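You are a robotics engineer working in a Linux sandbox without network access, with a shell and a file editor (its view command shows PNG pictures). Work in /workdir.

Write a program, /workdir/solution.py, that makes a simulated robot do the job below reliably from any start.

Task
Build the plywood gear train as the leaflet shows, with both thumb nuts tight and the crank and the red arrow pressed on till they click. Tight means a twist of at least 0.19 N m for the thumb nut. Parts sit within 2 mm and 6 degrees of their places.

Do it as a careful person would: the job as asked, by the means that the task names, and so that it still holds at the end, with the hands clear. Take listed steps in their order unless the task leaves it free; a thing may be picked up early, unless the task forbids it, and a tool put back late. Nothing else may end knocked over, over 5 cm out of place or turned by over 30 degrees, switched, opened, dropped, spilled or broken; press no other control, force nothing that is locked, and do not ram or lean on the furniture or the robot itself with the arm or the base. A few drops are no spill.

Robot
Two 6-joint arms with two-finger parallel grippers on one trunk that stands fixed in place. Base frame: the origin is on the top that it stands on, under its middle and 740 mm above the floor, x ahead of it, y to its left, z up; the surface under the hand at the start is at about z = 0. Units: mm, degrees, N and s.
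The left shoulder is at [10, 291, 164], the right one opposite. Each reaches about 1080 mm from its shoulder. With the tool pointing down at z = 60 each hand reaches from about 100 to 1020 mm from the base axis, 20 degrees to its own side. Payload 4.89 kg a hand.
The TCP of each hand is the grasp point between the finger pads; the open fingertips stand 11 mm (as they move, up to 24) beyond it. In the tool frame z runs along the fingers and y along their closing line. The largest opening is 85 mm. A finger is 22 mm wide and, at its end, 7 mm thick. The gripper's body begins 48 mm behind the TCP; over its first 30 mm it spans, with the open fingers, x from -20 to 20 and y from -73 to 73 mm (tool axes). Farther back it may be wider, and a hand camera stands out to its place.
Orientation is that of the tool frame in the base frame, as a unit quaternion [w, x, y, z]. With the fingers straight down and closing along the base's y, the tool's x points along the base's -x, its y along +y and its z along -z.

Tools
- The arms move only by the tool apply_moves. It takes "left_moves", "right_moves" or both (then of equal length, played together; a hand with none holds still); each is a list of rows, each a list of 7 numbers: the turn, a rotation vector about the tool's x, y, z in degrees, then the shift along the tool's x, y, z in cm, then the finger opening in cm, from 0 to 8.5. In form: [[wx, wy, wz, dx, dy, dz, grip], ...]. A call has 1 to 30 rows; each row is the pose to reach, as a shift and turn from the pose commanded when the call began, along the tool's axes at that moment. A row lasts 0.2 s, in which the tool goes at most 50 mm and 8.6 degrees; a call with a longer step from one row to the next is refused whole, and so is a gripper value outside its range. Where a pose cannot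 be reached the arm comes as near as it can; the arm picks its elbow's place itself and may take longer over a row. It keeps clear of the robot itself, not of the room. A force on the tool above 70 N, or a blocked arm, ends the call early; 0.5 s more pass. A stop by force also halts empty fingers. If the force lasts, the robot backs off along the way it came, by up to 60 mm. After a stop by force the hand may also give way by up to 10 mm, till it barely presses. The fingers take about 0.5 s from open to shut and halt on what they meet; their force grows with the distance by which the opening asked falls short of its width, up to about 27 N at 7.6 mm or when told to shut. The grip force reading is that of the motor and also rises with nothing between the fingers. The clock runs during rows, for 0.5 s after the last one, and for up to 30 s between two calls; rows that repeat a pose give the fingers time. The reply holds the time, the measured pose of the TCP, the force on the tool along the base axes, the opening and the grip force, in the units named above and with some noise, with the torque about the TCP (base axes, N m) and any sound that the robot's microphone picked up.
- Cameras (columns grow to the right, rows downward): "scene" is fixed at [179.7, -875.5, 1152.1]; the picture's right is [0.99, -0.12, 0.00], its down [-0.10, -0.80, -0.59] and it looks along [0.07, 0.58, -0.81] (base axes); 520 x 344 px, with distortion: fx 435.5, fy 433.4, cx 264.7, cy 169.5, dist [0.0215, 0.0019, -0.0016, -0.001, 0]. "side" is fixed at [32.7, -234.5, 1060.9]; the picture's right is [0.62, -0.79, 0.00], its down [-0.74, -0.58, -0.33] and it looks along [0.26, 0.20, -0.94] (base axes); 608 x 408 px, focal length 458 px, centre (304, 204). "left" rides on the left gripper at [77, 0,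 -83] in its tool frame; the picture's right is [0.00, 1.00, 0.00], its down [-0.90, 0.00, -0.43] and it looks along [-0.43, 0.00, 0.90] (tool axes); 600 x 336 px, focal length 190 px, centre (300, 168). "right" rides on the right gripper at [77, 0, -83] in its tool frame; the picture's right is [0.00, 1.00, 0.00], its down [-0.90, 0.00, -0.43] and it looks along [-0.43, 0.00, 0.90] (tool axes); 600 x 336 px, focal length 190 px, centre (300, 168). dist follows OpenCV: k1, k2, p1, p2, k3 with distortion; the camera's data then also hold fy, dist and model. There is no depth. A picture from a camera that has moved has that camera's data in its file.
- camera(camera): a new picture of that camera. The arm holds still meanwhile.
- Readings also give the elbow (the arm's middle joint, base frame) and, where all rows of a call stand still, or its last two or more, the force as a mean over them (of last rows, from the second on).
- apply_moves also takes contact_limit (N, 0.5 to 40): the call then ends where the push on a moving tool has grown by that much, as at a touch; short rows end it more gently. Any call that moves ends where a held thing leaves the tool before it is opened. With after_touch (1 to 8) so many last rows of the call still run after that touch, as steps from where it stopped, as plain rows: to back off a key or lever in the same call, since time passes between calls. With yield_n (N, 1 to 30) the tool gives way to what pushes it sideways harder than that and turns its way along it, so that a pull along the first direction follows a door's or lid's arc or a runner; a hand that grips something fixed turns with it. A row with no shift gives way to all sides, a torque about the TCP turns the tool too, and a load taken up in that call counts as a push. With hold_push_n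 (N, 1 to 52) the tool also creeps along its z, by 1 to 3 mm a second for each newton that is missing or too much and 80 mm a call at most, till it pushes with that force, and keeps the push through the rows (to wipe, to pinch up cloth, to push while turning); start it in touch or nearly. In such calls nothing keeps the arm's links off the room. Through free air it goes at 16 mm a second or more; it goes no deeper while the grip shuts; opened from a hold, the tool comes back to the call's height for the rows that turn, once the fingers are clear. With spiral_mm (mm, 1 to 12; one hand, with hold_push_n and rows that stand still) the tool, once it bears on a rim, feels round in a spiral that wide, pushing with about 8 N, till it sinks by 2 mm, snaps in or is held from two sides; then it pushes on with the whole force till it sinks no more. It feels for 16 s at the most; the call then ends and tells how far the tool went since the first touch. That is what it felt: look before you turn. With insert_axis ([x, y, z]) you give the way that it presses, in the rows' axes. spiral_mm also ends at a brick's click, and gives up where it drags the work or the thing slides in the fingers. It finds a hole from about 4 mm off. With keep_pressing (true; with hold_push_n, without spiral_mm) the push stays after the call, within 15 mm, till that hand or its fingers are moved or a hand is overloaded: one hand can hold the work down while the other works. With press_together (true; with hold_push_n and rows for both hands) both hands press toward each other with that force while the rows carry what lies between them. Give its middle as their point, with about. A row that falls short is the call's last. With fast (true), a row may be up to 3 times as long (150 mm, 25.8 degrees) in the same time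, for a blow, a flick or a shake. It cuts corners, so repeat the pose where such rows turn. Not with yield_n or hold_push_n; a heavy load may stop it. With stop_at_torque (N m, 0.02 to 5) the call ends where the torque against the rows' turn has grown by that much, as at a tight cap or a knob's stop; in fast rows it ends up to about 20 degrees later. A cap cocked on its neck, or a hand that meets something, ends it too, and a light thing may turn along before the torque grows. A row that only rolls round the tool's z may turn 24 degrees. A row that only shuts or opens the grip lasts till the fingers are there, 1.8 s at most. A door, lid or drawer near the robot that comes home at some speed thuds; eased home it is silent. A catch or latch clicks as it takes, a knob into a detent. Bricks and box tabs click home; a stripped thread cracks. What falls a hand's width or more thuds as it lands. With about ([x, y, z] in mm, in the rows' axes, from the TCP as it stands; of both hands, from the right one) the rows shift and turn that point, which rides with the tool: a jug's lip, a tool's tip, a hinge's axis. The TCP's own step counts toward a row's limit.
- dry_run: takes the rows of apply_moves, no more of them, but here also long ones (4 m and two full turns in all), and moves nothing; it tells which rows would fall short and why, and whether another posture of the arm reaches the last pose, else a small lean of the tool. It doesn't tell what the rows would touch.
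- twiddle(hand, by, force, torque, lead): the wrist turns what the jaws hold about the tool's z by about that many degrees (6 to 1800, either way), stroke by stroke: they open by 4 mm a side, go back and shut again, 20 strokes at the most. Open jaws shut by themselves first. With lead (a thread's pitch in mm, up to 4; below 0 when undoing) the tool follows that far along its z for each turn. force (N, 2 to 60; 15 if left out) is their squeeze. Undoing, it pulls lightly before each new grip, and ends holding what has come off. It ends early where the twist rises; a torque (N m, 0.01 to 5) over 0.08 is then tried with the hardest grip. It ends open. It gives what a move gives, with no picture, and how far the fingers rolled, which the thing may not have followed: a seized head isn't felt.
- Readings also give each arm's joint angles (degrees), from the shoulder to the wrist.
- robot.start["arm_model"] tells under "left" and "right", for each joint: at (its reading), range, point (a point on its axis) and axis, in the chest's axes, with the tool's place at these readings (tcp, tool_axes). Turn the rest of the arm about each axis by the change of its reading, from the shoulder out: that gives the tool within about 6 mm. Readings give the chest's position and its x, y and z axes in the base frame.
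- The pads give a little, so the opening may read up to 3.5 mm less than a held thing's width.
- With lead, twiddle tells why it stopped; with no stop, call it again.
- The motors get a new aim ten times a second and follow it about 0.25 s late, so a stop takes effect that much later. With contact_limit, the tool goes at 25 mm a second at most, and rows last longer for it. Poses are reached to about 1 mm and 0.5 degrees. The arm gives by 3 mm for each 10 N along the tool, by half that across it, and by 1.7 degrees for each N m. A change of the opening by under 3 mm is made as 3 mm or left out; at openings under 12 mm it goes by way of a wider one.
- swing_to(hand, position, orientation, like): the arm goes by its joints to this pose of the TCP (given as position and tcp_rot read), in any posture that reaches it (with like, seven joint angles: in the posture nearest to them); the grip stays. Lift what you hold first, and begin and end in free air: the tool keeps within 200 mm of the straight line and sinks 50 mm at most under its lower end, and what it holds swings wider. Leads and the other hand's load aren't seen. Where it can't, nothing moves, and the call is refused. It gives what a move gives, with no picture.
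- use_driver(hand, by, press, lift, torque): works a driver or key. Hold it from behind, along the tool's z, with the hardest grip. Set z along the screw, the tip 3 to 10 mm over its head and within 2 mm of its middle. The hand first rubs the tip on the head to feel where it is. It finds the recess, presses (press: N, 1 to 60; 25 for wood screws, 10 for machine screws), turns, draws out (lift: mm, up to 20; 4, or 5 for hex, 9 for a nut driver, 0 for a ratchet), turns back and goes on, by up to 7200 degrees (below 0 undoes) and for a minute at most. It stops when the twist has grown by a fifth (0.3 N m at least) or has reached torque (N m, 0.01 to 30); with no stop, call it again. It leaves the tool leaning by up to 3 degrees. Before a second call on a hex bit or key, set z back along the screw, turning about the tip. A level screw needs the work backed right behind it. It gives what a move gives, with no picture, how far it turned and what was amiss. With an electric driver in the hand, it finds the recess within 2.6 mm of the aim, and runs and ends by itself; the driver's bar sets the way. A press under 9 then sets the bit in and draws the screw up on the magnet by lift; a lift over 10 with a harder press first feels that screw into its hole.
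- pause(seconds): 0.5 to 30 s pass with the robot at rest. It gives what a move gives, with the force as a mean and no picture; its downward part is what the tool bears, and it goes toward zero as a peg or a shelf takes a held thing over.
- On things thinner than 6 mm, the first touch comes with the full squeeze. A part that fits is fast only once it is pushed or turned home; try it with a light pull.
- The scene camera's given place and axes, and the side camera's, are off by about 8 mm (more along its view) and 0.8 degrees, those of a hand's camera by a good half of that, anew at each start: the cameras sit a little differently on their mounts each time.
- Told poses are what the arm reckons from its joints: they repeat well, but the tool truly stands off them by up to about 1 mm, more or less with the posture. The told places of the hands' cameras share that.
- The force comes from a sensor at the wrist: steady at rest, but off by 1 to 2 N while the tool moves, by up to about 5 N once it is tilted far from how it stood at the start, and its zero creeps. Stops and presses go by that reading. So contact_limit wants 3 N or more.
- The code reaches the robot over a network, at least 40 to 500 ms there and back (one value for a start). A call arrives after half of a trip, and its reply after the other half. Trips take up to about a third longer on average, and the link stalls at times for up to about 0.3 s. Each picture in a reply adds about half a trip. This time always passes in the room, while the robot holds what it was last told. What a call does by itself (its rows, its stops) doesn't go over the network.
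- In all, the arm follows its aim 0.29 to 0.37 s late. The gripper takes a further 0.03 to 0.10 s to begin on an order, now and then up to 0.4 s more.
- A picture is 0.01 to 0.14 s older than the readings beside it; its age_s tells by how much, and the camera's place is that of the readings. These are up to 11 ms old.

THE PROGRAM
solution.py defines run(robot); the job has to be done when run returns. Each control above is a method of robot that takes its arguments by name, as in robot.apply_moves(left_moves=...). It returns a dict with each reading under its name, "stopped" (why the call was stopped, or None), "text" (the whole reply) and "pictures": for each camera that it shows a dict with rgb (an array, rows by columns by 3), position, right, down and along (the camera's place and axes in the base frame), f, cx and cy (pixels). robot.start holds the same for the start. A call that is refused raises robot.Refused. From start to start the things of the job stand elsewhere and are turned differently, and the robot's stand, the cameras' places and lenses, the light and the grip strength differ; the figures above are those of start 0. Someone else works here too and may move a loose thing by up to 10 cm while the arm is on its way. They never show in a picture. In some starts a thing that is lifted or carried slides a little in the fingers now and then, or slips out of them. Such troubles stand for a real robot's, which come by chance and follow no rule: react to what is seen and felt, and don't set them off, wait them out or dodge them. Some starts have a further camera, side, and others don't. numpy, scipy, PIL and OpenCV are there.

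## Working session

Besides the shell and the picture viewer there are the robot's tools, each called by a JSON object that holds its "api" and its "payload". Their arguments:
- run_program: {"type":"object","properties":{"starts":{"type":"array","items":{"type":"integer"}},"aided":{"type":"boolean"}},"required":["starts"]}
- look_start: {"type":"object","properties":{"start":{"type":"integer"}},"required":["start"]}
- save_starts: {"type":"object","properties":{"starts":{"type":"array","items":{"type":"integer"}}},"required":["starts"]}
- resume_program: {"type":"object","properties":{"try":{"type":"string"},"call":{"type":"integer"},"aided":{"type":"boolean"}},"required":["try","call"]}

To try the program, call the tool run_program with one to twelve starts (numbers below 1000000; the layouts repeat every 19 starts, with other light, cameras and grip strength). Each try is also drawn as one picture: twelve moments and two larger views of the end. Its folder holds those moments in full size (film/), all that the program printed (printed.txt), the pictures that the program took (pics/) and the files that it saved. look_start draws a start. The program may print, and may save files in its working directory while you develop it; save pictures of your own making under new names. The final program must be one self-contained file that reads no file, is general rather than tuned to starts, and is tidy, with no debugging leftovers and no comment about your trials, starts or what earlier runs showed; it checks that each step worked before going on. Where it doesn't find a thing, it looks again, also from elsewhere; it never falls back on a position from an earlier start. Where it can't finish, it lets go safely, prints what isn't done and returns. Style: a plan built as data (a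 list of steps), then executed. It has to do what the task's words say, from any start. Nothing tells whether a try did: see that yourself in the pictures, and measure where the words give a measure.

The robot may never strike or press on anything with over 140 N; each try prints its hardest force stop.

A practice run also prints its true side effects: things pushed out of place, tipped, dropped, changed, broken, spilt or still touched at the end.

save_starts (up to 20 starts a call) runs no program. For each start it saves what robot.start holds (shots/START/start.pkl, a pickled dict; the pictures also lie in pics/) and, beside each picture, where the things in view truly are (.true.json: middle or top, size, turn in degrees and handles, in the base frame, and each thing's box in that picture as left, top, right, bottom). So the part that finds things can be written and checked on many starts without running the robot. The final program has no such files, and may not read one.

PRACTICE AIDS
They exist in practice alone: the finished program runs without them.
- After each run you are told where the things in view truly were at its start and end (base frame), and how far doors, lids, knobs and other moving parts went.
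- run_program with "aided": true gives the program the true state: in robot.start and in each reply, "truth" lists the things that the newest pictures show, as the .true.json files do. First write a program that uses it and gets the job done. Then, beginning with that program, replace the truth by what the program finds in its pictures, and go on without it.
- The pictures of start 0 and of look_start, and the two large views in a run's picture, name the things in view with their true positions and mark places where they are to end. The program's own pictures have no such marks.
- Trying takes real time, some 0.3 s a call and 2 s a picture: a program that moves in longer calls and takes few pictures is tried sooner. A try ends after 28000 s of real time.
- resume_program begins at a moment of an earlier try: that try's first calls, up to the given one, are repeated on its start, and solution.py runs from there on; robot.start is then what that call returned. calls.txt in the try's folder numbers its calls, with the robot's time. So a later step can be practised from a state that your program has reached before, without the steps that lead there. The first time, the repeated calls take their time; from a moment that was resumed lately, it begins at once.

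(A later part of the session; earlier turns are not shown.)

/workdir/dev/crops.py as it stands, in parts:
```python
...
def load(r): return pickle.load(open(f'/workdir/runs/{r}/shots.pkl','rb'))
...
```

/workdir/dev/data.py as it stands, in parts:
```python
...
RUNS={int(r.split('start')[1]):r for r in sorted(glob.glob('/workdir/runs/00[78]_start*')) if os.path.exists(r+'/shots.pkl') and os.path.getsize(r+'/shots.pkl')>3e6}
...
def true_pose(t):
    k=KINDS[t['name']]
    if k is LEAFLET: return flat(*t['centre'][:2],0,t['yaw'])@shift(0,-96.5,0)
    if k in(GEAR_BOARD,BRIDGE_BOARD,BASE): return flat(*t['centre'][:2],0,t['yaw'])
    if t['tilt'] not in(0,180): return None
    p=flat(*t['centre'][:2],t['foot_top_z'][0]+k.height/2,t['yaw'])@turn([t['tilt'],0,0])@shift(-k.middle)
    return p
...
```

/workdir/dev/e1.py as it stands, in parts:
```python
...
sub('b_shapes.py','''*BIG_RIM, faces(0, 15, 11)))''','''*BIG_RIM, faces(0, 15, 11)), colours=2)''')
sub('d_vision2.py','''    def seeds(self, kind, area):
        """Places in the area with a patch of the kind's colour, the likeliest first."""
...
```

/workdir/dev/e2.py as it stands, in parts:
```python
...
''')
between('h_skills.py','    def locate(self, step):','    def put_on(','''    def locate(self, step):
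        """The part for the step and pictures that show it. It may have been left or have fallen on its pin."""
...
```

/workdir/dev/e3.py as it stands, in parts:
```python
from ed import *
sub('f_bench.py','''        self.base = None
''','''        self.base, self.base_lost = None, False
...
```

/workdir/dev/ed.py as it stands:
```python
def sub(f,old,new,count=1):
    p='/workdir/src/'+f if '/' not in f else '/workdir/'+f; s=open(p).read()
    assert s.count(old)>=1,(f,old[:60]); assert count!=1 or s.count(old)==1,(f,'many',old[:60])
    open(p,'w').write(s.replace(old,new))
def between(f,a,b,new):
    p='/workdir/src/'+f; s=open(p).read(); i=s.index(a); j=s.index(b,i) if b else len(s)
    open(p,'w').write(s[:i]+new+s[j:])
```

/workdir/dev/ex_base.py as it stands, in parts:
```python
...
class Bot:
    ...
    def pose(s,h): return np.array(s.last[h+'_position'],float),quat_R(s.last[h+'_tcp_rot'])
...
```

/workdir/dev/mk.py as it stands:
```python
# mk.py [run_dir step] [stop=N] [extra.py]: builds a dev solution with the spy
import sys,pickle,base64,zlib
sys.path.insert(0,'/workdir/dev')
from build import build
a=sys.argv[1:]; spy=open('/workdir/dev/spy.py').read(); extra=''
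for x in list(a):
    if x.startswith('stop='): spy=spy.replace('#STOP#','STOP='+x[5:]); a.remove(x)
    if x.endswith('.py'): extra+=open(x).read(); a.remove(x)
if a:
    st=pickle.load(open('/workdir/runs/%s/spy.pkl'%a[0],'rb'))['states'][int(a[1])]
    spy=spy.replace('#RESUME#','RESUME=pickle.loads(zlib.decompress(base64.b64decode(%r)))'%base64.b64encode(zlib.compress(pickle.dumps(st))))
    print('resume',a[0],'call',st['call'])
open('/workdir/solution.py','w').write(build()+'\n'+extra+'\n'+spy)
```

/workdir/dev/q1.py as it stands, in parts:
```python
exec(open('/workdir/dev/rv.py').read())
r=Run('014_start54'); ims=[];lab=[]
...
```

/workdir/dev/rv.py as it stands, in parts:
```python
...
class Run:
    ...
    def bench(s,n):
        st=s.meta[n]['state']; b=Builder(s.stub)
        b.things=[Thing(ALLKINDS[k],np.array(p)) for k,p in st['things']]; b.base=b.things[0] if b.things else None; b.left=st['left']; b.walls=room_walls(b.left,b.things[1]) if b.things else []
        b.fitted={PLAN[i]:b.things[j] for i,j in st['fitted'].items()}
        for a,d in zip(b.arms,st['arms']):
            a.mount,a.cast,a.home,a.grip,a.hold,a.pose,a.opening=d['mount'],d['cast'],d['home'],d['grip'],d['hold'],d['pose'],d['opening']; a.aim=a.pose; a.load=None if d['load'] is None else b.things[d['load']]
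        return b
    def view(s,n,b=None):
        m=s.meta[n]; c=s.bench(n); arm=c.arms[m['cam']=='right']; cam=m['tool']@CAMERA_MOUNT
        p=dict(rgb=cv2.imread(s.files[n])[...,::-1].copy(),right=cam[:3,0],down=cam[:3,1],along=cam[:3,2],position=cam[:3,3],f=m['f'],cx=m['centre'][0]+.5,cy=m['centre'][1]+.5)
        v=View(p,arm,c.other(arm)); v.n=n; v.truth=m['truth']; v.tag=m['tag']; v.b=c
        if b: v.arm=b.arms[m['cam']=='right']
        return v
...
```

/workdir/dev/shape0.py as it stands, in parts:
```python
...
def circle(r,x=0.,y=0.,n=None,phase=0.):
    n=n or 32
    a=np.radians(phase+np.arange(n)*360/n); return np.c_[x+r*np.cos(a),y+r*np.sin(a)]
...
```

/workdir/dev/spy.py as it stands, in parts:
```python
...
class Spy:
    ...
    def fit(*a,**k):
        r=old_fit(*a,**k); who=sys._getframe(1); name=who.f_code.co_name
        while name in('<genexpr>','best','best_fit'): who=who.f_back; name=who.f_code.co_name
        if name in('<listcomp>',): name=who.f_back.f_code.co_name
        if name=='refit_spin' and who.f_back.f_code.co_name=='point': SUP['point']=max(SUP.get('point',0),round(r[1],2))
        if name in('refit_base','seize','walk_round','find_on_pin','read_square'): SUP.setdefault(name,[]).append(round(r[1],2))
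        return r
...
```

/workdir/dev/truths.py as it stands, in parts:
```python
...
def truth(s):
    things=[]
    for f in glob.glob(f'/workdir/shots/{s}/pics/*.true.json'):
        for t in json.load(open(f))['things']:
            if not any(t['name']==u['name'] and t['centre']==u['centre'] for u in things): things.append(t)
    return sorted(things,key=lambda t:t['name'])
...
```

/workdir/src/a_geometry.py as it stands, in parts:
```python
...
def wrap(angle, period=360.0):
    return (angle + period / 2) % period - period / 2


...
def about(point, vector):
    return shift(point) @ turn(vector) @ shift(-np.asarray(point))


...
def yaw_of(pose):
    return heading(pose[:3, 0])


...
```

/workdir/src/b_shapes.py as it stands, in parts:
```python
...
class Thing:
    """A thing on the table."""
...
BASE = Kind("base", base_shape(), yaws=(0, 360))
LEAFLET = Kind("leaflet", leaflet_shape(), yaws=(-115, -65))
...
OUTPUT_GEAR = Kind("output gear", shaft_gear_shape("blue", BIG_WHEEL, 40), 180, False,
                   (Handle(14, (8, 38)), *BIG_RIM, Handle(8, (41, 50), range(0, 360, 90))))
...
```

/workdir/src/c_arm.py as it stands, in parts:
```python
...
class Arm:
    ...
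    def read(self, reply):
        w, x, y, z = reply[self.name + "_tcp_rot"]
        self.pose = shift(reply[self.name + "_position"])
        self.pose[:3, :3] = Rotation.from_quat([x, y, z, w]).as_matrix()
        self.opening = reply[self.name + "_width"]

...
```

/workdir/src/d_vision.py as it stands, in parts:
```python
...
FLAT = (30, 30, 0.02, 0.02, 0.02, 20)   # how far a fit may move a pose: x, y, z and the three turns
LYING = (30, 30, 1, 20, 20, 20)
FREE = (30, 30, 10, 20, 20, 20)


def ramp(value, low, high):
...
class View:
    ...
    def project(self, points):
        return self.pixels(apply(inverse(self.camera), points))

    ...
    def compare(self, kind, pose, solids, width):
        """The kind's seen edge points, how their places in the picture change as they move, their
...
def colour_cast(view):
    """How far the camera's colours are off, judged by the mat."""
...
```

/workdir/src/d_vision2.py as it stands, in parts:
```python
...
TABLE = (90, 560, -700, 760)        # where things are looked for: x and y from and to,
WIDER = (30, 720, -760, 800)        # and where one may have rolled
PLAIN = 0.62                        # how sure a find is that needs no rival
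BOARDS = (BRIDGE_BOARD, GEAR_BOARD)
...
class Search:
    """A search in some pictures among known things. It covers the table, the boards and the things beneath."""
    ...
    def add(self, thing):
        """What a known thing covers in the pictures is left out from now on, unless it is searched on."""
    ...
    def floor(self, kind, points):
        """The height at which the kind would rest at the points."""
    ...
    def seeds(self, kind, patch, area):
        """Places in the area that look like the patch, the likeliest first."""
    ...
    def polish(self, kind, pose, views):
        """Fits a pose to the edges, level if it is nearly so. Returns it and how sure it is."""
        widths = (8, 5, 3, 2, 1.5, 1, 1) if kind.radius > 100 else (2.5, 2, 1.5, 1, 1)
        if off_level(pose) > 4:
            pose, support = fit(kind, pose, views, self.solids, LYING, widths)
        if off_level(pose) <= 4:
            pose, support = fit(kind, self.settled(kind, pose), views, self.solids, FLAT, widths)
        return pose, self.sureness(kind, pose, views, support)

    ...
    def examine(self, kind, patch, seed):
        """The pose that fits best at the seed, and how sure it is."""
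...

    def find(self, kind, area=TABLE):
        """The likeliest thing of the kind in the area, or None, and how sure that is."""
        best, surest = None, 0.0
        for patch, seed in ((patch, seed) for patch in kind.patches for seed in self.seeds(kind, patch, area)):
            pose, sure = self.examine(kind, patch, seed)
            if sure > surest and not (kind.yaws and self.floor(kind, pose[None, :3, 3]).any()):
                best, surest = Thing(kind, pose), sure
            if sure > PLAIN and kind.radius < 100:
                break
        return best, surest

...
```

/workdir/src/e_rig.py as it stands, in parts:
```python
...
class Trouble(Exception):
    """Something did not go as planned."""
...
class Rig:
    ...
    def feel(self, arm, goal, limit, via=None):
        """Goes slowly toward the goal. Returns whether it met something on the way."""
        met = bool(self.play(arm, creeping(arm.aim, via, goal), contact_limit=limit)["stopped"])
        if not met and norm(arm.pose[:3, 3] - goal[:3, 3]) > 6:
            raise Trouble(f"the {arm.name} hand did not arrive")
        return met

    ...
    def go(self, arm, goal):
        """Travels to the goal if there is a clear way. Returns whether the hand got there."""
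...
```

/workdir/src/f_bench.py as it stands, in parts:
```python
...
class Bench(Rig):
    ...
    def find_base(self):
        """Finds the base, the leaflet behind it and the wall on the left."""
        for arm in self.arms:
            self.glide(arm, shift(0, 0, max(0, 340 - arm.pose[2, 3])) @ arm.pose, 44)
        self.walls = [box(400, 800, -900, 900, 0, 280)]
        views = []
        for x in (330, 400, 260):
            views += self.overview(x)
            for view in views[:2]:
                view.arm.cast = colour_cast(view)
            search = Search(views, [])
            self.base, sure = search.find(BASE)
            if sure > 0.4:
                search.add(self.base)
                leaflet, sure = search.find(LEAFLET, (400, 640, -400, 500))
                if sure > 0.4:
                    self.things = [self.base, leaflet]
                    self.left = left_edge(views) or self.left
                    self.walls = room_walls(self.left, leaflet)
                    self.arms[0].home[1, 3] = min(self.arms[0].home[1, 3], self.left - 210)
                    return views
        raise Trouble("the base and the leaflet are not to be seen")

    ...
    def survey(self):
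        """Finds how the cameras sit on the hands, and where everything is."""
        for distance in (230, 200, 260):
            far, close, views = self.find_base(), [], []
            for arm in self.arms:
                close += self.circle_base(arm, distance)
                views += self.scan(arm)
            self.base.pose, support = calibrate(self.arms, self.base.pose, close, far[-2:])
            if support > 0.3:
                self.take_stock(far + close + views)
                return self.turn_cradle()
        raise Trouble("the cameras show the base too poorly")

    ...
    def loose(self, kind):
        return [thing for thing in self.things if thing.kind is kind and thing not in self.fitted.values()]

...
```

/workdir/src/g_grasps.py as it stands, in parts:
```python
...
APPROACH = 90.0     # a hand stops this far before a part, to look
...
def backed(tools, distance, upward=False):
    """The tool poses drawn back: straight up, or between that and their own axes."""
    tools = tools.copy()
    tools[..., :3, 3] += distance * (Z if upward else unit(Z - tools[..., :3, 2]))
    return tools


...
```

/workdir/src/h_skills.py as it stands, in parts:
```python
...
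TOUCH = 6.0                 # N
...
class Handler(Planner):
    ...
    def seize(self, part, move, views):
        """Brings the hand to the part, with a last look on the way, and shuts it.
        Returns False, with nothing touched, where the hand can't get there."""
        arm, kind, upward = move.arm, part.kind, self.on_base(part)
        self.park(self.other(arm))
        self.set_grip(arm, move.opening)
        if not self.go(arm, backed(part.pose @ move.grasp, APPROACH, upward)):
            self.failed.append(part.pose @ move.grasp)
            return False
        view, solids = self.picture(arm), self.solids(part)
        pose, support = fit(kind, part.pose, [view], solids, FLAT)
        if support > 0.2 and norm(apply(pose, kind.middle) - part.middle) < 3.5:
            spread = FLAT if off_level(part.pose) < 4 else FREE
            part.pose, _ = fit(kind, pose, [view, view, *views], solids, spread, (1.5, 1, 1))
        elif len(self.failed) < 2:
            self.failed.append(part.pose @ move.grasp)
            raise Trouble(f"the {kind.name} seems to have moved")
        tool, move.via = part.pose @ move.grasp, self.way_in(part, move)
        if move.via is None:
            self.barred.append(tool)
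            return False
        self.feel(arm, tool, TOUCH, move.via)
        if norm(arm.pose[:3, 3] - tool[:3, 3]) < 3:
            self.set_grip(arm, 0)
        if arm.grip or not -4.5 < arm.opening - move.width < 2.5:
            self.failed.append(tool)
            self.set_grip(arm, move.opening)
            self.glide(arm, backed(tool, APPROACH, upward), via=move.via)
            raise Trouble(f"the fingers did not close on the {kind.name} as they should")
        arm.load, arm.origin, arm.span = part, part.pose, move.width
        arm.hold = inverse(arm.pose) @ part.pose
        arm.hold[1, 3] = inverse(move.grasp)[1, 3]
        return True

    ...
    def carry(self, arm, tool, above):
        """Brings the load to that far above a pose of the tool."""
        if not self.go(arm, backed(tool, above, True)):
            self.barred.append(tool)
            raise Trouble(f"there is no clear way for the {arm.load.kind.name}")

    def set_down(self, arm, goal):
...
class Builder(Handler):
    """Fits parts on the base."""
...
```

{"api": "run_program", "payload": {"starts": [76,106,201,230,132,211,93,204], "aided": true}}

```text
start 76: the program ran to its end; ended at 18 s after 20 calls; force stops 0; side effects: none; picture: runs/036_start76/film.png
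truly, at the start (base frame, mm): gear train base middle [287.0, -39.0, 37.0], turned 170.0 degrees; drive pinion middle [475.0, 195.0, 34.0], turned 13.0 degrees; double gear middle [359.0, 255.0, 24.0], turned -25.0 degrees; double gear middle [391.0, 140.0, 24.0], turned 80.0 degrees; output gear middle [177.0, 340.0, 25.0], turned -135.0 degrees; short spacer middle [320.0, 415.0, 5.0], turned 49.0 degrees; tall spacer middle [295.0, 263.0, 25.0], turned -92.0 degrees; pillar sleeve middle [192.0, -252.0, 18.0], turned -161.0 degrees; pillar sleeve middle [319.0, -353.0, 34.0], turned 39.0 degrees; bridge plate middle [409.0, -360.0, 28.0], turned -83.0 degrees; thumb nut middle [204.0, -346.0, 6.0], turned -174.0 degrees; thumb nut middle [240.0, -482.0, 6.0], turned 131.0 degrees; crank middle [325.0, -403.0, 27.0], turned 46.0 degrees; arrow middle [248.0, -205.0, 6.0], turned 107.0 degrees; gear train leaflet middle [576.0, -71.0, 133.0], turned -88.0 degrees; bridge parts board middle [347.0, -367.0, 13.0], turned -83.0 degrees
truly, at the end (base frame, mm): gear train base middle [287.0, -39.0, 37.0], turned 170.0 degrees; drive pinion middle [475.0, 195.0, 34.0], turned 13.0 degrees; double gear middle [359.0, 255.0, 24.0], turned -25.0 degrees; double gear middle [391.0, 140.0, 24.0], turned 80.0 degrees; output gear middle [177.0, 340.0, 25.0], turned -135.0 degrees; short spacer middle [320.0, 415.0, 5.0], turned 49.0 degrees; tall spacer middle [295.0, 263.0, 25.0], turned -92.0 degrees; pillar sleeve middle [192.0, -252.0, 18.0], turned -161.0 degrees; pillar sleeve middle [319.0, -353.0, 34.0], turned 39.0 degrees; bridge plate middle [409.0, -360.0, 28.0], turned -83.0 degrees; thumb nut middle [204.0, -346.0, 6.0], turned -174.0 degrees; thumb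 nut middle [240.0, -482.0, 6.0], turned 131.0 degrees; crank middle [325.0, -403.0, 27.0], turned 46.0 degrees; arrow middle [248.0, -205.0, 6.0], turned 107.0 degrees; gear parts board middle [340.0, 239.0, 8.0], turned -92.0 degrees; bridge parts board middle [347.0, -367.0, 13.0], turned -83.0 degrees
EXC RuntimeError('enough')
[] [] ['END clock 18.2 cpu 0 MB 93']

start 106: the program ran to its end; ended at 19 s after 20 calls; force stops 0; side effects: none; picture: runs/036_start106/film.png
truly, at the start (base frame, mm): gear train base middle [268.0, 55.0, 37.0], turned -168.0 degrees; drive pinion middle [413.0, 375.0, 34.0], turned 12.0 degrees; double gear middle [319.0, 384.0, 24.0], turned -79.0 degrees; double gear middle [315.0, 521.0, 17.0], turned -118.0 degrees; output gear middle [388.0, 303.0, 33.0], turned 87.0 degrees; short spacer middle [326.0, 192.0, 5.0], turned -10.0 degrees; tall spacer middle [229.0, 400.0, 25.0], turned -92.0 degrees; pillar sleeve middle [364.0, -77.0, 18.0], turned -53.0 degrees; pillar sleeve middle [295.0, -269.0, 34.0], turned -170.0 degrees; bridge plate middle [332.0, -255.0, 28.0], turned -90.0 degrees; thumb nut middle [396.0, -307.0, 6.0], turned 40.0 degrees; thumb nut middle [410.0, -208.0, 6.0], turned 75.0 degrees; crank middle [246.0, -231.0, 27.0], turned -160.0 degrees; arrow middle [153.0, -221.0, 6.0], turned -151.0 degrees; gear train leaflet middle [523.0, 86.0, 133.0], turned -90.0 degrees; gear parts board middle [274.0, 376.0, 8.0], turned -92.0 degrees
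truly, at the end (base frame, mm): gear train base middle [268.0, 55.0, 37.0], turned -168.0 degrees; drive pinion middle [413.0, 375.0, 34.0], turned 12.0 degrees; double gear middle [319.0, 384.0, 24.0], turned -79.0 degrees; double gear middle [315.0, 521.0, 17.0], turned -118.0 degrees; output gear middle [388.0, 303.0, 33.0], turned 87.0 degrees; short spacer middle [326.0, 192.0, 5.0], turned -10.0 degrees; tall spacer middle [229.0, 400.0, 25.0], turned -92.0 degrees; pillar sleeve middle [364.0, -77.0, 18.0], turned -53.0 degrees; pillar sleeve middle [295.0, -269.0, 34.0], turned -170.0 degrees; bridge plate middle [332.0, -255.0, 28.0], turned -90.0 degrees; thumb nut middle [396.0, -307.0, 6.0], turned 40.0 degrees; thumb nut middle [410.0, -208.0, 6.0], turned 75.0 degrees; crank middle [246.0, -231.0, 27.0], turned -160.0 degrees; arrow middle [153.0, -221.0, 6.0], turned -151.0 degrees; bridge parts board middle [270.0, -255.0, 13.0], turned -90.0 degrees; gear parts board middle [274.0, 376.0, 8.0], turned -92.0 degrees
EXC RuntimeError('enough')
[] [] ['END clock 18.5 cpu 0 MB 93']

start 201: the program ran to its end; ended at 22 s after 20 calls; force stops 0; side effects: none; picture: runs/036_start201/film.png
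truly, at the start (base frame, mm): gear train base middle [268.0, 55.0, 37.0], turned -168.0 degrees; drive pinion middle [413.0, 375.0, 34.0], turned 12.0 degrees; double gear middle [319.0, 384.0, 24.0], turned -79.0 degrees; double gear middle [315.0, 521.0, 17.0], turned -118.0 degrees; output gear middle [388.0, 303.0, 33.0], turned 87.0 degrees; short spacer middle [326.0, 192.0, 5.0], turned -10.0 degrees; tall spacer middle [229.0, 400.0, 25.0], turned -92.0 degrees; pillar sleeve middle [364.0, -77.0, 18.0], turned -53.0 degrees; pillar sleeve middle [295.0, -269.0, 34.0], turned -170.0 degrees; bridge plate middle [332.0, -255.0, 28.0], turned -90.0 degrees; thumb nut middle [396.0, -307.0, 6.0], turned 40.0 degrees; thumb nut middle [410.0, -208.0, 6.0], turned 75.0 degrees; crank middle [246.0, -231.0, 27.0], turned -160.0 degrees; arrow middle [153.0, -221.0, 6.0], turned -151.0 degrees; gear train leaflet middle [523.0, 86.0, 133.0], turned -90.0 degrees; gear parts board middle [274.0, 376.0, 8.0], turned -92.0 degrees
truly, at the end (base frame, mm): gear train base middle [268.0, 55.0, 37.0], turned -168.0 degrees; drive pinion middle [413.0, 375.0, 34.0], turned 12.0 degrees; double gear middle [319.0, 384.0, 24.0], turned -79.0 degrees; double gear middle [315.0, 521.0, 17.0], turned -118.0 degrees; output gear middle [388.0, 303.0, 33.0], turned 87.0 degrees; short spacer middle [326.0, 192.0, 5.0], turned -10.0 degrees; tall spacer middle [229.0, 400.0, 25.0], turned -92.0 degrees; pillar sleeve middle [364.0, -77.0, 18.0], turned -53.0 degrees; pillar sleeve middle [295.0, -269.0, 34.0], turned -170.0 degrees; bridge plate middle [332.0, -255.0, 28.0], turned -90.0 degrees; thumb nut middle [396.0, -307.0, 6.0], turned 40.0 degrees; thumb nut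 middle [410.0, -208.0, 6.0], turned 75.0 degrees; crank middle [246.0, -231.0, 27.0], turned -160.0 degrees; arrow middle [153.0, -221.0, 6.0], turned -151.0 degrees; bridge parts board middle [270.0, -255.0, 13.0], turned -90.0 degrees; gear parts board middle [274.0, 376.0, 8.0], turned -92.0 degrees
EXC RuntimeError('enough')
[] [] ['END clock 22.0 cpu 0 MB 93']

start 230: the program ran to its end; ended at 19 s after 20 calls; force stops 0; side effects: none; picture: runs/036_start230/film.png
truly, at the start (base frame, mm): gear train base middle [231.0, 34.0, 37.0], turned 176.0 degrees; drive pinion middle [145.0, 263.0, 34.0], turned 88.0 degrees; double gear middle [315.0, 345.0, 24.0], turned -78.0 degrees; double gear middle [400.0, 311.0, 8.0], turned 18.0 degrees; tall spacer middle [252.0, 367.0, 25.0], turned -138.0 degrees; pillar sleeve middle [137.0, -79.0, 18.0], turned -24.0 degrees; pillar sleeve middle [295.0, -237.0, 34.0], turned -167.0 degrees; bridge plate middle [346.0, -247.0, 28.0], turned -87.0 degrees; thumb nut middle [357.0, -76.0, 6.0], turned 39.0 degrees; thumb nut middle [232.0, -101.0, 6.0], turned -169.0 degrees; crank middle [240.0, -210.0, 27.0], turned -133.0 degrees; arrow middle [224.0, -408.0, 6.0], turned -89.0 degrees; gear train leaflet middle [563.0, 1.0, 133.0], turned -91.0 degrees; bridge parts board middle [284.0, -250.0, 13.0], turned -87.0 degrees
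truly, at the end (base frame, mm): gear train base middle [231.0, 34.0, 37.0], turned 176.0 degrees; drive pinion middle [145.0, 263.0, 34.0], turned 88.0 degrees; double gear middle [315.0, 345.0, 24.0], turned -78.0 degrees; double gear middle [400.0, 311.0, 8.0], turned 18.0 degrees; output gear middle [327.0, 530.0, 25.0], turned -24.0 degrees; short spacer middle [164.0, 494.0, 5.0], turned 60.0 degrees; tall spacer middle [252.0, 367.0, 25.0], turned -138.0 degrees; pillar sleeve middle [137.0, -79.0, 18.0], turned -24.0 degrees; pillar sleeve middle [295.0, -237.0, 34.0], turned -167.0 degrees; bridge plate middle [346.0, -247.0, 28.0], turned -87.0 degrees; thumb nut middle [357.0, -76.0, 6.0], turned 39.0 degrees; thumb nut middle [232.0, -101.0, 6.0], turned -169.0 degrees; crank middle [240.0, -210.0, 27.0], turned -133.0 degrees; arrow middle [224.0, -408.0, 6.0], turned -89.0 degrees; bridge parts board middle [284.0, -250.0, 13.0], turned -87.0 degrees; gear parts board middle [271.0, 336.0, 8.0], turned -91.0 degrees
EXC RuntimeError('enough')
[] [] ['END clock 19.1 cpu 0 MB 93']

start 132: the program ran to its end; ended at 26 s after 20 calls; force stops 0; side effects: none; picture: runs/036_start132/film.png
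truly, at the start (base frame, mm): gear train base middle [287.0, -57.0, 37.0], turned 67.0 degrees; drive pinion middle [461.0, 188.0, 34.0], turned -166.0 degrees; double gear middle [364.0, 250.0, 24.0], turned -77.0 degrees; double gear middle [235.0, 144.0, 24.0], turned 111.0 degrees; output gear middle [368.0, 160.0, 41.0], turned -90.0 degrees; short spacer middle [433.0, 107.0, 5.0], turned -31.0 degrees; tall spacer middle [273.0, 292.0, 25.0], turned 105.0 degrees; pillar sleeve middle [467.0, -356.0, 18.0], turned -105.0 degrees; pillar sleeve middle [336.0, -303.0, 34.0], turned -87.0 degrees; bridge plate middle [398.0, -352.0, 28.0], turned -87.0 degrees; thumb nut middle [183.0, -270.0, 6.0], turned -165.0 degrees; thumb nut middle [208.0, -391.0, 6.0], turned -168.0 degrees; crank middle [331.0, -354.0, 27.0], turned 104.0 degrees; arrow middle [289.0, -553.0, 6.0], turned -15.0 degrees; gear train leaflet middle [614.0, -39.0, 133.0], turned -90.0 degrees; bridge parts board middle [336.0, -356.0, 13.0], turned -87.0 degrees
truly, at the end (base frame, mm): gear train base middle [287.0, -57.0, 37.0], turned 67.0 degrees; drive pinion middle [461.0, 188.0, 34.0], turned -166.0 degrees; double gear middle [364.0, 250.0, 24.0], turned -77.0 degrees; double gear middle [235.0, 144.0, 24.0], turned 111.0 degrees; output gear middle [368.0, 160.0, 41.0], turned -90.0 degrees; short spacer middle [433.0, 107.0, 5.0], turned -31.0 degrees; tall spacer middle [273.0, 292.0, 25.0], turned 105.0 degrees; pillar sleeve middle [467.0, -356.0, 18.0], turned -105.0 degrees; pillar sleeve middle [336.0, -303.0, 34.0], turned -87.0 degrees; bridge plate middle [398.0, -352.0, 28.0], turned -87.0 degrees; thumb nut middle [183.0, -270.0, 6.0], turned -165.0 degrees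; thumb nut middle [208.0, -391.0, 6.0], turned -168.0 degrees; crank middle [331.0, -354.0, 27.0], turned 104.0 degrees; arrow middle [289.0, -553.0, 6.0], turned -15.0 degrees; gear parts board middle [320.0, 240.0, 8.0], turned -90.0 degrees; bridge parts board middle [336.0, -356.0, 13.0], turned -87.0 degrees
EXC RuntimeError('enough')
[] [] ['END clock 25.1 cpu 0 MB 93']

start 211: the program ran to its end; ended at 19 s after 20 calls; force stops 0; side effects: none; picture: runs/036_start211/film.png
truly, at the start (base frame, mm): gear train base middle [231.0, 34.0, 37.0], turned 176.0 degrees; drive pinion middle [145.0, 263.0, 34.0], turned 88.0 degrees; double gear middle [315.0, 345.0, 24.0], turned -78.0 degrees; double gear middle [400.0, 311.0, 8.0], turned 18.0 degrees; output gear middle [327.0, 530.0, 25.0], turned -24.0 degrees; short spacer middle [164.0, 494.0, 5.0], turned 60.0 degrees; tall spacer middle [252.0, 367.0, 25.0], turned -138.0 degrees; pillar sleeve middle [137.0, -79.0, 18.0], turned -24.0 degrees; pillar sleeve middle [295.0, -237.0, 34.0], turned -167.0 degrees; bridge plate middle [346.0, -247.0, 28.0], turned -87.0 degrees; thumb nut middle [357.0, -76.0, 6.0], turned 39.0 degrees; thumb nut middle [232.0, -101.0, 6.0], turned -169.0 degrees; crank middle [240.0, -210.0, 27.0], turned -133.0 degrees; arrow middle [224.0, -408.0, 6.0], turned -89.0 degrees; gear train leaflet middle [563.0, 1.0, 133.0], turned -91.0 degrees; gear parts board middle [271.0, 336.0, 8.0], turned -91.0 degrees
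truly, at the end (base frame, mm): gear train base middle [231.0, 34.0, 37.0], turned 176.0 degrees; drive pinion middle [145.0, 263.0, 34.0], turned 88.0 degrees; double gear middle [315.0, 345.0, 24.0], turned -78.0 degrees; double gear middle [400.0, 311.0, 8.0], turned 18.0 degrees; output gear middle [327.0, 530.0, 25.0], turned -24.0 degrees; short spacer middle [164.0, 494.0, 5.0], turned 60.0 degrees; tall spacer middle [252.0, 367.0, 25.0], turned -138.0 degrees; pillar sleeve middle [137.0, -79.0, 18.0], turned -24.0 degrees; pillar sleeve middle [295.0, -237.0, 34.0], turned -167.0 degrees; bridge plate middle [346.0, -247.0, 28.0], turned -87.0 degrees; thumb nut middle [357.0, -76.0, 6.0], turned 39.0 degrees; thumb nut middle [232.0, -101.0, 6.0], turned -169.0 degrees; crank middle [240.0, -210.0, 27.0], turned -133.0 degrees; arrow middle [224.0, -408.0, 6.0], turned -89.0 degrees; bridge parts board middle [284.0, -250.0, 13.0], turned -87.0 degrees; gear parts board middle [271.0, 336.0, 8.0], turned -91.0 degrees
EXC RuntimeError('enough')
[] [] ['END clock 18.6 cpu 0 MB 93']

start 93: the program ran to its end; ended at 25 s after 20 calls; force stops 0; side effects: none; picture: runs/036_start93/film.png
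truly, at the start (base frame, mm): gear train base middle [322.0, -9.0, 37.0], turned -99.0 degrees; drive pinion middle [465.0, 244.0, 34.0], turned 26.0 degrees; double gear middle [364.0, 300.0, 24.0], turned -77.0 degrees; double gear middle [201.0, 301.0, 15.0], turned -75.0 degrees; output gear middle [407.0, 176.0, 41.0], turned 2.0 degrees; short spacer middle [242.0, 458.0, 5.0], turned 131.0 degrees; tall spacer middle [274.0, 312.0, 25.0], turned -90.0 degrees; pillar sleeve middle [421.0, -155.0, 18.0], turned -84.0 degrees; pillar sleeve middle [324.0, -284.0, 34.0], turned -147.0 degrees; bridge plate middle [408.0, -311.0, 28.0], turned -82.0 degrees; thumb nut middle [339.0, -430.0, 22.0], turned 1.0 degrees; thumb nut middle [230.0, -343.0, 6.0], turned -37.0 degrees; crank middle [322.0, -360.0, 27.0], turned -52.0 degrees; arrow middle [193.0, -392.0, 6.0], turned 27.0 degrees; gear train leaflet middle [595.0, -20.0, 133.0], turned -96.0 degrees; bridge parts board middle [347.0, -320.0, 13.0], turned -82.0 degrees
truly, at the end (base frame, mm): gear train base middle [322.0, -9.0, 37.0], turned -99.0 degrees; drive pinion middle [465.0, 244.0, 34.0], turned 26.0 degrees; double gear middle [364.0, 300.0, 24.0], turned -77.0 degrees; double gear middle [201.0, 301.0, 15.0], turned -75.0 degrees; output gear middle [407.0, 176.0, 41.0], turned 2.0 degrees; short spacer middle [242.0, 458.0, 5.0], turned 131.0 degrees; tall spacer middle [274.0, 312.0, 25.0], turned -90.0 degrees; pillar sleeve middle [421.0, -155.0, 18.0], turned -84.0 degrees; pillar sleeve middle [324.0, -284.0, 34.0], turned -147.0 degrees; bridge plate middle [408.0, -311.0, 28.0], turned -82.0 degrees; thumb nut middle [339.0, -430.0, 22.0], turned 1.0 degrees; thumb nut middle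 [230.0, -343.0, 6.0], turned -37.0 degrees; crank middle [322.0, -360.0, 27.0], turned -52.0 degrees; arrow middle [193.0, -392.0, 6.0], turned 27.0 degrees; gear parts board middle [320.0, 290.0, 8.0], turned -90.0 degrees; bridge parts board middle [347.0, -320.0, 13.0], turned -82.0 degrees
EXC RuntimeError('enough')
[] [] ['END clock 24.3 cpu 0 MB 93']

start 204: the program ran to its end; ended at 20 s after 20 calls; force stops 0; side effects: none; picture: runs/036_start204/film.png
truly, at the start (base frame, mm): gear train base middle [281.0, -86.0, 37.0], turned -6.0 degrees; drive pinion middle [478.0, 236.0, 34.0], turned 170.0 degrees; double gear middle [308.0, 198.0, 24.0], turned 85.0 degrees; double gear middle [186.0, 55.0, 8.0], turned 53.0 degrees; output gear middle [153.0, 324.0, 25.0], turned 159.0 degrees; short spacer middle [222.0, 242.0, 21.0], turned 112.0 degrees; tall spacer middle [272.0, 286.0, 25.0], turned -161.0 degrees; pillar sleeve middle [448.0, -435.0, 18.0], turned -55.0 degrees; pillar sleeve middle [325.0, -316.0, 34.0], turned 6.0 degrees; bridge plate middle [368.0, -323.0, 28.0], turned -92.0 degrees; thumb nut middle [445.0, -267.0, 6.0], turned -138.0 degrees; thumb nut middle [190.0, -242.0, 6.0], turned 148.0 degrees; crank middle [274.0, -355.0, 27.0], turned -62.0 degrees; arrow middle [243.0, -441.0, 22.0], turned 103.0 degrees; gear train leaflet middle [601.0, -94.0, 133.0], turned -91.0 degrees; bridge parts board middle [306.0, -320.0, 13.0], turned -92.0 degrees
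truly, at the end (base frame, mm): gear train base middle [281.0, -86.0, 37.0], turned -6.0 degrees; drive pinion middle [478.0, 236.0, 34.0], turned 170.0 degrees; double gear middle [308.0, 198.0, 24.0], turned 85.0 degrees; double gear middle [186.0, 55.0, 8.0], turned 53.0 degrees; output gear middle [153.0, 324.0, 25.0], turned 159.0 degrees; short spacer middle [222.0, 242.0, 21.0], turned 112.0 degrees; tall spacer middle [272.0, 286.0, 25.0], turned -161.0 degrees; pillar sleeve middle [448.0, -435.0, 18.0], turned -55.0 degrees; pillar sleeve middle [325.0, -316.0, 34.0], turned 6.0 degrees; bridge plate middle [368.0, -323.0, 28.0], turned -92.0 degrees; thumb nut middle [445.0, -267.0, 6.0], turned -138.0 degrees; thumb nut middle [190.0, -242.0, 6.0], turned 148.0 degrees; crank middle [274.0, -355.0, 27.0], turned -62.0 degrees; arrow middle [243.0, -441.0, 22.0], turned 103.0 degrees; gear parts board middle [308.0, 259.0, 8.0], turned -73.0 degrees; bridge parts board middle [306.0, -320.0, 13.0], turned -92.0 degrees
EXC RuntimeError('enough')
[] [] ['END clock 19.6 cpu 0 MB 93']
```

```bash
cd /workdir && cat > dev/l1.py <<'E'
exec(open('/workdir/dev/rv.py').read())
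np.set_printoptions(precision=1,suppress=True,linewidth=200)
rows=[]
for s in(76,106,201,230):
    r=Run('036_start%d'%s); V=[r.view(n) for n in r.meta]
    t=[t for t in truth(s%19) if 'leaflet' in t['name']][0]; P=true_pose(t)
    ims=[]
    for v in V[:4]:
        im=v.rgb[...,::-1].copy(); pts,_,off,tr=v.compare(LEAFLET,P,[],3)
        for q,w in zip(v.project(pts),tr): cv2.circle(im,tuple(np.round(q).astype(int).tolist()),1,(255,0,255),-1)
        ims.append(cv2.resize(im,(420,235),interpolation=cv2.INTER_AREA))
    rows.append(np.hstack(ims))
    b=r.bench(list(r.meta)[0])
    V=[r.view(n,b) for n in r.meta]
    for v in V[:2]: v.arm.cast=colour_cast(v)
    for k in(2,4,6):
        S=Search(V[:k],[]); base,sure=S.find(BASE); S.add(base)
        out=[]
        for seed in S.seeds(LEAFLET,LEAFLET.patches[0],(400,640,-400,500)):
            p,su=S.examine(LEAFLET,LEAFLET.patches[0],seed); out.append('%s->%s %.2f'%(seed[:2].round(),None if p is None else p[:2,3].round(),su))
        print(s,k,'true',P[:2,3].round(),'%.2f'%S.polish(LEAFLET,P,V[:k])[1],*out)
cv2.imwrite('/workdir/v/l1.png',np.vstack(rows))
E
export OMP_NUM_THREADS=1 OPENBLAS_NUM_THREADS=1; python dev/l1.py
```

```text
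76 2 true [480. -74.] 0.85 [517.  86.]->[472. -79.] 0.84 [400. 294.]->[394. 178.] 0.14 [ 536. -238.]->[472. -79.] 0.84 [ 400. -400.]->[ 409. -416.] 0.33 [640. 494.]->[728. 277.] 0.93
76 4 true [480. -74.] 0.72 [400. 294.]->[398. 148.] 0.13 [523.  86.]->[475. -79.] 0.72 [ 536. -238.]->[475. -79.] 0.72 [ 400. -400.]->[ 482. -297.] 0.31 [640. 494.]->[731. 351.] 0.69
76 6 true [480. -74.] 0.70 [523.  86.]->[472. -79.] 0.86 [400. 294.]->[394. 284.] 0.09 [ 536. -238.]->[478. -79.] 0.66 [640. 494.]->[730. 343.] 0.69 [ 400. -400.]->[ 482. -298.] 0.34
106 2 true [426.  86.] 0.65 [504. -89.]->[429.  58.] 0.37 [484. 248.]->[428.  86.] 0.73 [640. 494.]->[688. 353.] 0.50 [ 640. -244.]->[ 663. -263.] 1.05 [ 640. -400.]->[ 663. -263.] 1.05
106 4 true [426.  86.] 0.69 [504. -89.]->[421.  82.] 0.62 [491. 255.]->[428.  85.] 0.85 [640. 462.]->[689. 346.] 0.41 [ 640. -257.]->[ 665. -262.] 0.39
106 6 true [426.  86.] 0.61 [640. 494.]->[581. 367.] 0.16 [504. -89.]->[418.  83.] 0.69 [491. 255.]->[428.  85.] 0.84 [ 640. -264.]->[ 663. -263.] 0.47
201 2 true [426.  86.] 0.81 [510. -95.]->[422.  84.] 0.82 [484. 255.]->[422.  84.] 0.82 [640. 494.]->[677. 362.] 0.44 [640. 268.]->[663. 267.] 0.25 [ 640. -244.]->[ 672. -265.] 0.98 [ 640. -400.]->[ 672. -265.] 0.98
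201 4 true [426.  86.] 0.77 [504. -95.]->[422.  84.] 0.77 [640. 469.]->[680. 246.] 0.35 [484. 255.]->[422.  84.] 0.77 [640. 274.]->[677. 251.] 0.25 [ 640. -257.]->[ 673. -266.] 0.43
201 6 true [426.  86.] 0.76 [640. 494.]->[692. 340.] 0.20 [510. -95.]->[422.  84.] 0.72 [484. 255.]->[426.  86.] 0.99 [640. 274.]->[574. 120.] 0.17 [ 640. -264.]->[ 671. -264.] 0.56 [ 640. -400.]->[ 672. -265.] 0.93
230 2 true [467.   3.] 0.78 [510. 157.]->[461.  -1.] 0.77 [ 523. -160.]->[461.   5.] 0.75 [640. 391.]->[666. 407.] 0.85 [ 640. -400.]->[ 667. -248.] 0.61
230 4 true [467.   3.] 0.67 [510. 164.]->[462.  -1.] 0.69 [ 517. -160.]->[462.  -1.] 0.72 [640. 410.]->[669. 405.] 0.54
230 6 true [467.   3.] 0.63 [510. 164.]->[464.   3.] 0.75 [ 523. -167.]->[463.  -3.] 0.68 [640. 423.]->[669. 405.] 0.54 [ 640. -374.]->[ 670. -283.] 0.46
```

View /workdir/v/l1.png

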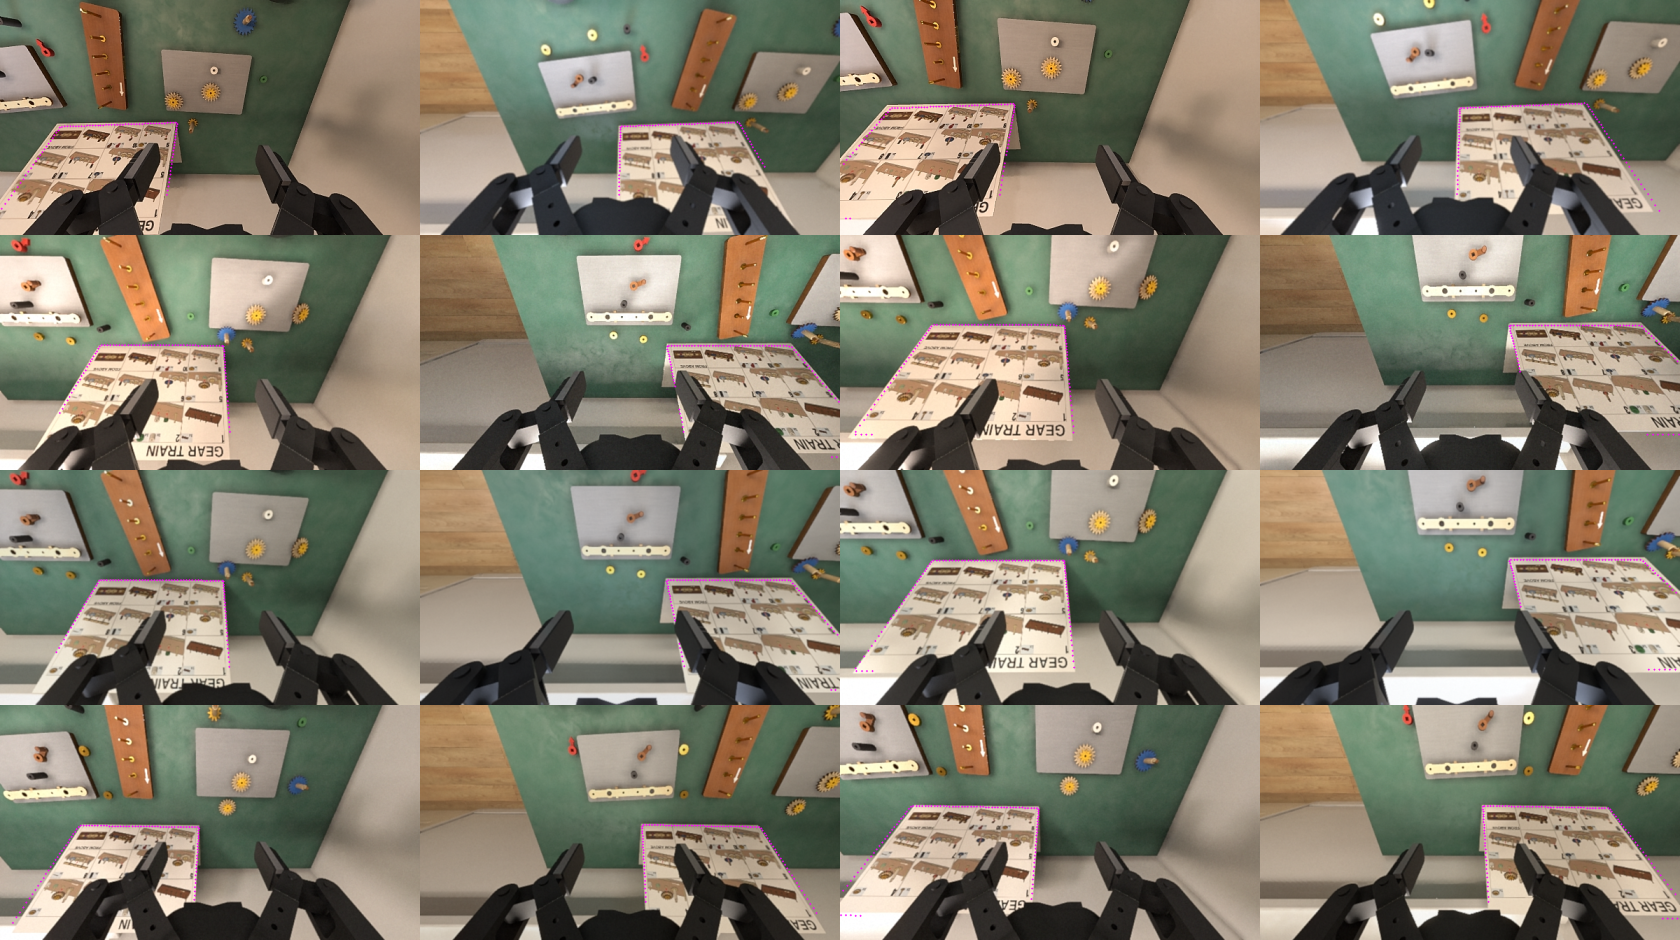

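```bash
cd /workdir && cat > /tmp/e5.py <<'E'
exec(open('/workdir/dev/ed.py').read())
sub('d_vision2.py','''            if sure > surest and not (kind.yaws and self.floor(kind, pose[None, :3, 3]).any()):
                best, surest = Thing(kind, pose), sure
''','''            if sure > surest and self.may_stand(kind, pose, area):
                best, surest = Thing(kind, pose), sure
''')
sub('d_vision2.py','''    def find(self, kind, area=TABLE):''','''    def may_stand(self, kind, pose, area):
        """The large things stand on the bare mat and in their area; the wall beyond it is as pale as they are."""
        return not kind.yaws or (pose[0, 3] < area[1] and not self.floor(kind, pose[None, :3, 3]).any())

    def find(self, kind, area=TABLE):''')
sub('d_vision2.py','''PLAIN = 0.62 ''','''BACK = (380, 610, -400, 500)        # where the leaflet is looked for
PLAIN = 0.62 ''')
sub('f_bench.py','search.find(LEAFLET, (400, 640, -400, 500))','search.find(LEAFLET, BACK)')
E
python /tmp/e5.py; cat > dev/l2.py <<'E'
exec(open('/workdir/dev/rv.py').read())
np.set_printoptions(precision=1,suppress=True,linewidth=200)
for s,old in((76,'019'),(106,'027'),(201,'031'),(230,'035'),(132,'030'),(211,'031'),(93,'019'),(204,'031')):
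    r=Run('036_start%d'%s); b=r.bench(list(r.meta)[0]); V=[r.view(n,b) for n in r.meta][:2]
    t=[t for t in truth(s%19) if 'leaflet' in t['name']][0]; P=true_pose(t)
    for v in V: v.arm.cast=colour_cast(v)
    S=Search(V,[]); base,sure=S.find(BASE); S.add(base); L,sure=S.find(LEAFLET,BACK)
    st=pickle.load(open(f'/workdir/runs/{old}_start{s}/spy.pkl','rb'))['states'][0]['state']
    for a,d in zip(b.arms,st['arms']): a.mount=d['mount']
    p,su=fit(LEAFLET,L.pose,V,(),FLAT,(8,5,3,2,1.5,1,1))
    print(s,'%.2f'%sure,(L.pose-P)[:2,3],'%.1f'%wrap(yaw_of(L.pose)-yaw_of(P)),'->',(p-P)[:2,3],'%.1f'%wrap(yaw_of(p)-yaw_of(P)),'%.2f'%su)
for s in sorted(RUNS):
    A,V,T=load(s); V=V[:2]
    for v in V: v.arm.cast=colour_cast(v)
    P=true_pose([t for t in T if 'leaflet' in t['name']][0])
    S=Search(V,[]); base,sure=S.find(BASE); S.add(base); L,sure=S.find(LEAFLET,BACK)
    print(s,V[0].tag,'%.2f'%sure,(L.pose-P)[:2,3],P[:2,3])
E
export OMP_NUM_THREADS=1 OPENBLAS_NUM_THREADS=1; python dev/l2.py
```

```text
76 0.84 [-7.3 -4.6] -1.5 -> [ 0.3 -0.1] -0.1 0.75
106 0.73 [ 1.2 -0.3] -1.3 -> [0.1 0.2] 0.1 0.72
201 0.82 [-4.3 -1.6] 1.0 -> [ 0.5 -0.2] 0.0 0.73
230 0.80 [-5.8  1.8] 0.4 -> [-0.1 -0.2] 0.4 0.71
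132 1.10 [ 3.8 -1.8] 1.1 -> [ 0.3 -0.9] 0.3 0.79
211 0.85 [ 5.7 -2.1] -1.0 -> [ 0.  -0.8] 0.3 0.71
93 0.97 [ 7.  -1.5] 0.2 -> [ 0.3 -0.3] 0.1 0.68
204 0.75 [11.7  6.1] 0.8 -> [0.4 0.7] -0.3 0.78
19 high 0.73 [ 4.8 -4.9] [479.6 -74.4]
20 high 0.97 [1.2 2.2] [507.5  50. ]
22 high 1.14 [2.8 2.3] [497.5  23.3]
23 high 1.11 [-0.4  0.1] [492.7 203.7]
24 high 0.66 [-3. -1.] [501.5 115. ]
25 high 0.79 [ 0.8 -2.9] [ 521.5 -100. ]
26 high 0.97 [2.3 6.4] [464.5 -45. ]
28 high 1.10 [-3.4 -2.9] [511.5  17. ]
30 high 0.83 [-0.9 -2.5] [426.5  86. ]
31 high 0.90 [ 3.5 -6.5] [505.9 -44.4]
34 high 0.85 [  1.7 -11.4] [506.7 133.7]
```

```bash
cd /workdir && cat > /tmp/e6.py <<'E'
exec(open('/workdir/dev/ed.py').read())
sub('f_bench.py','''            if support > 0.3:
                self.take_stock''','''            if support > 0.3:
                for leaflet in self.loose(LEAFLET):
                    leaflet.pose, _ = fit(LEAFLET, leaflet.pose, far, (), FLAT, FROM_AFAR)
                self.take_stock''')
sub('d_vision2.py','widths = (8, 5, 3, 2, 1.5, 1, 1) if','widths = FROM_AFAR if')
sub('d_vision.py','''FREE = (30, 30, 10, 20, 20, 20)
''','''FREE = (30, 30, 10, 20, 20, 20)
FROM_AFAR = (8, 5, 3, 2, 1.5, 1, 1)     # within how many pixels edges are sought, round by round, for a large thing
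''')
sub('h_skills.py','''        if not self.go(arm, backed(part.pose @ move.grasp, APPROACH, upward)):
            self.failed.append(part.pose @ move.grasp)
            return False
''','''        self.failed.append(part.pose @ move.grasp)      # till it has worked
        if not self.go(arm, backed(part.pose @ move.grasp, APPROACH, upward)):
            return False
''')
sub('h_skills.py','''        elif len(self.failed) < 2:
            self.failed.append(part.pose @ move.grasp)
''','''        elif len(self.failed) < 3:
''')
sub('h_skills.py','''            self.barred.append(tool)
            return False
''','''            self.barred.append(self.failed.pop())
            return False
''')
sub('h_skills.py','''            self.failed.append(tool)
            self.set_grip''','''            self.set_grip''')
sub('h_skills.py','''        arm.load, arm.origin, arm.span = part, part.pose, move.width
''','''        self.failed.pop()
        arm.load, arm.origin, arm.span = part, part.pose, move.width
''')
sub('h_skills.py','''        if not self.go(arm, backed(tool, above, True)):
            self.barred.append(tool)
            raise Trouble(f"there is no clear way for the {arm.load.kind.name}")
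''','''        if not self.go(arm, backed(tool, above, True)):
            self.barred.append(tool)
            raise Trouble(f"there is no clear way for the {arm.load.kind.name}")
''')
E
python /tmp/e6.py; cat > dev/x_turn.py <<'E'
_straighten=Builder.straighten
def straighten_off(self,arm,step,twin):
    _straighten(self,arm,step,twin)
    if step.kind is OUTPUT_GEAR:
        off=(13,-13,8,-20,25,0)[int(abs(self.robot.start['left_position'][0])*10)%6]; print('INJECTED TURN',off)
        hold=arm.aim@arm.hold; self.feel(arm,about(hold[:3,3],off*Z)@arm.aim,TOUCH)
Builder.straighten=straighten_off
E
python dev/mk.py dev/x_turn.py; sed -n '/def seize/,/return True/p' src/h_skills.py
```

```text
    def seize(self, part, move, views):
        """Brings the hand to the part, with a last look on the way, and shuts it.
        Returns False, with nothing touched, where the hand can't get there."""
        arm, kind, upward = move.arm, part.kind, self.on_base(part)
        self.park(self.other(arm))
        self.set_grip(arm, move.opening)
        self.failed.append(part.pose @ move.grasp)      # till it has worked
        if not self.go(arm, backed(part.pose @ move.grasp, APPROACH, upward)):
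            return False
        view, solids = self.picture(arm), self.solids(part)
        pose, support = fit(kind, part.pose, [view], solids, FLAT)
        if support > 0.2 and norm(apply(pose, kind.middle) - part.middle) < 3.5:
            spread = FLAT if off_level(part.pose) < 4 else FREE
            part.pose, _ = fit(kind, pose, [view, view, *views], solids, spread, (1.5, 1, 1))
        elif len(self.failed) < 3:
            raise Trouble(f"the {kind.name} seems to have moved")
        tool, move.via = part.pose @ move.grasp, self.way_in(part, move)
        if move.via is None:
            self.barred.append(self.failed.pop())
            return False
        self.feel(arm, tool, TOUCH, move.via)
        if norm(arm.pose[:3, 3] - tool[:3, 3]) < 3:
            self.set_grip(arm, 0)
        if arm.grip or not -4.5 < arm.opening - move.width < 2.5:
            self.set_grip(arm, move.opening)
            self.glide(arm, backed(tool, APPROACH, upward), via=move.via)
            raise Trouble(f"the fingers did not close on the {kind.name} as they should")
        self.failed.pop()
        arm.load, arm.origin, arm.span = part, part.pose, move.width
        arm.hold = inverse(arm.pose) @ part.pose
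        arm.hold[1, 3] = inverse(move.grasp)[1, 3]
        return True
```

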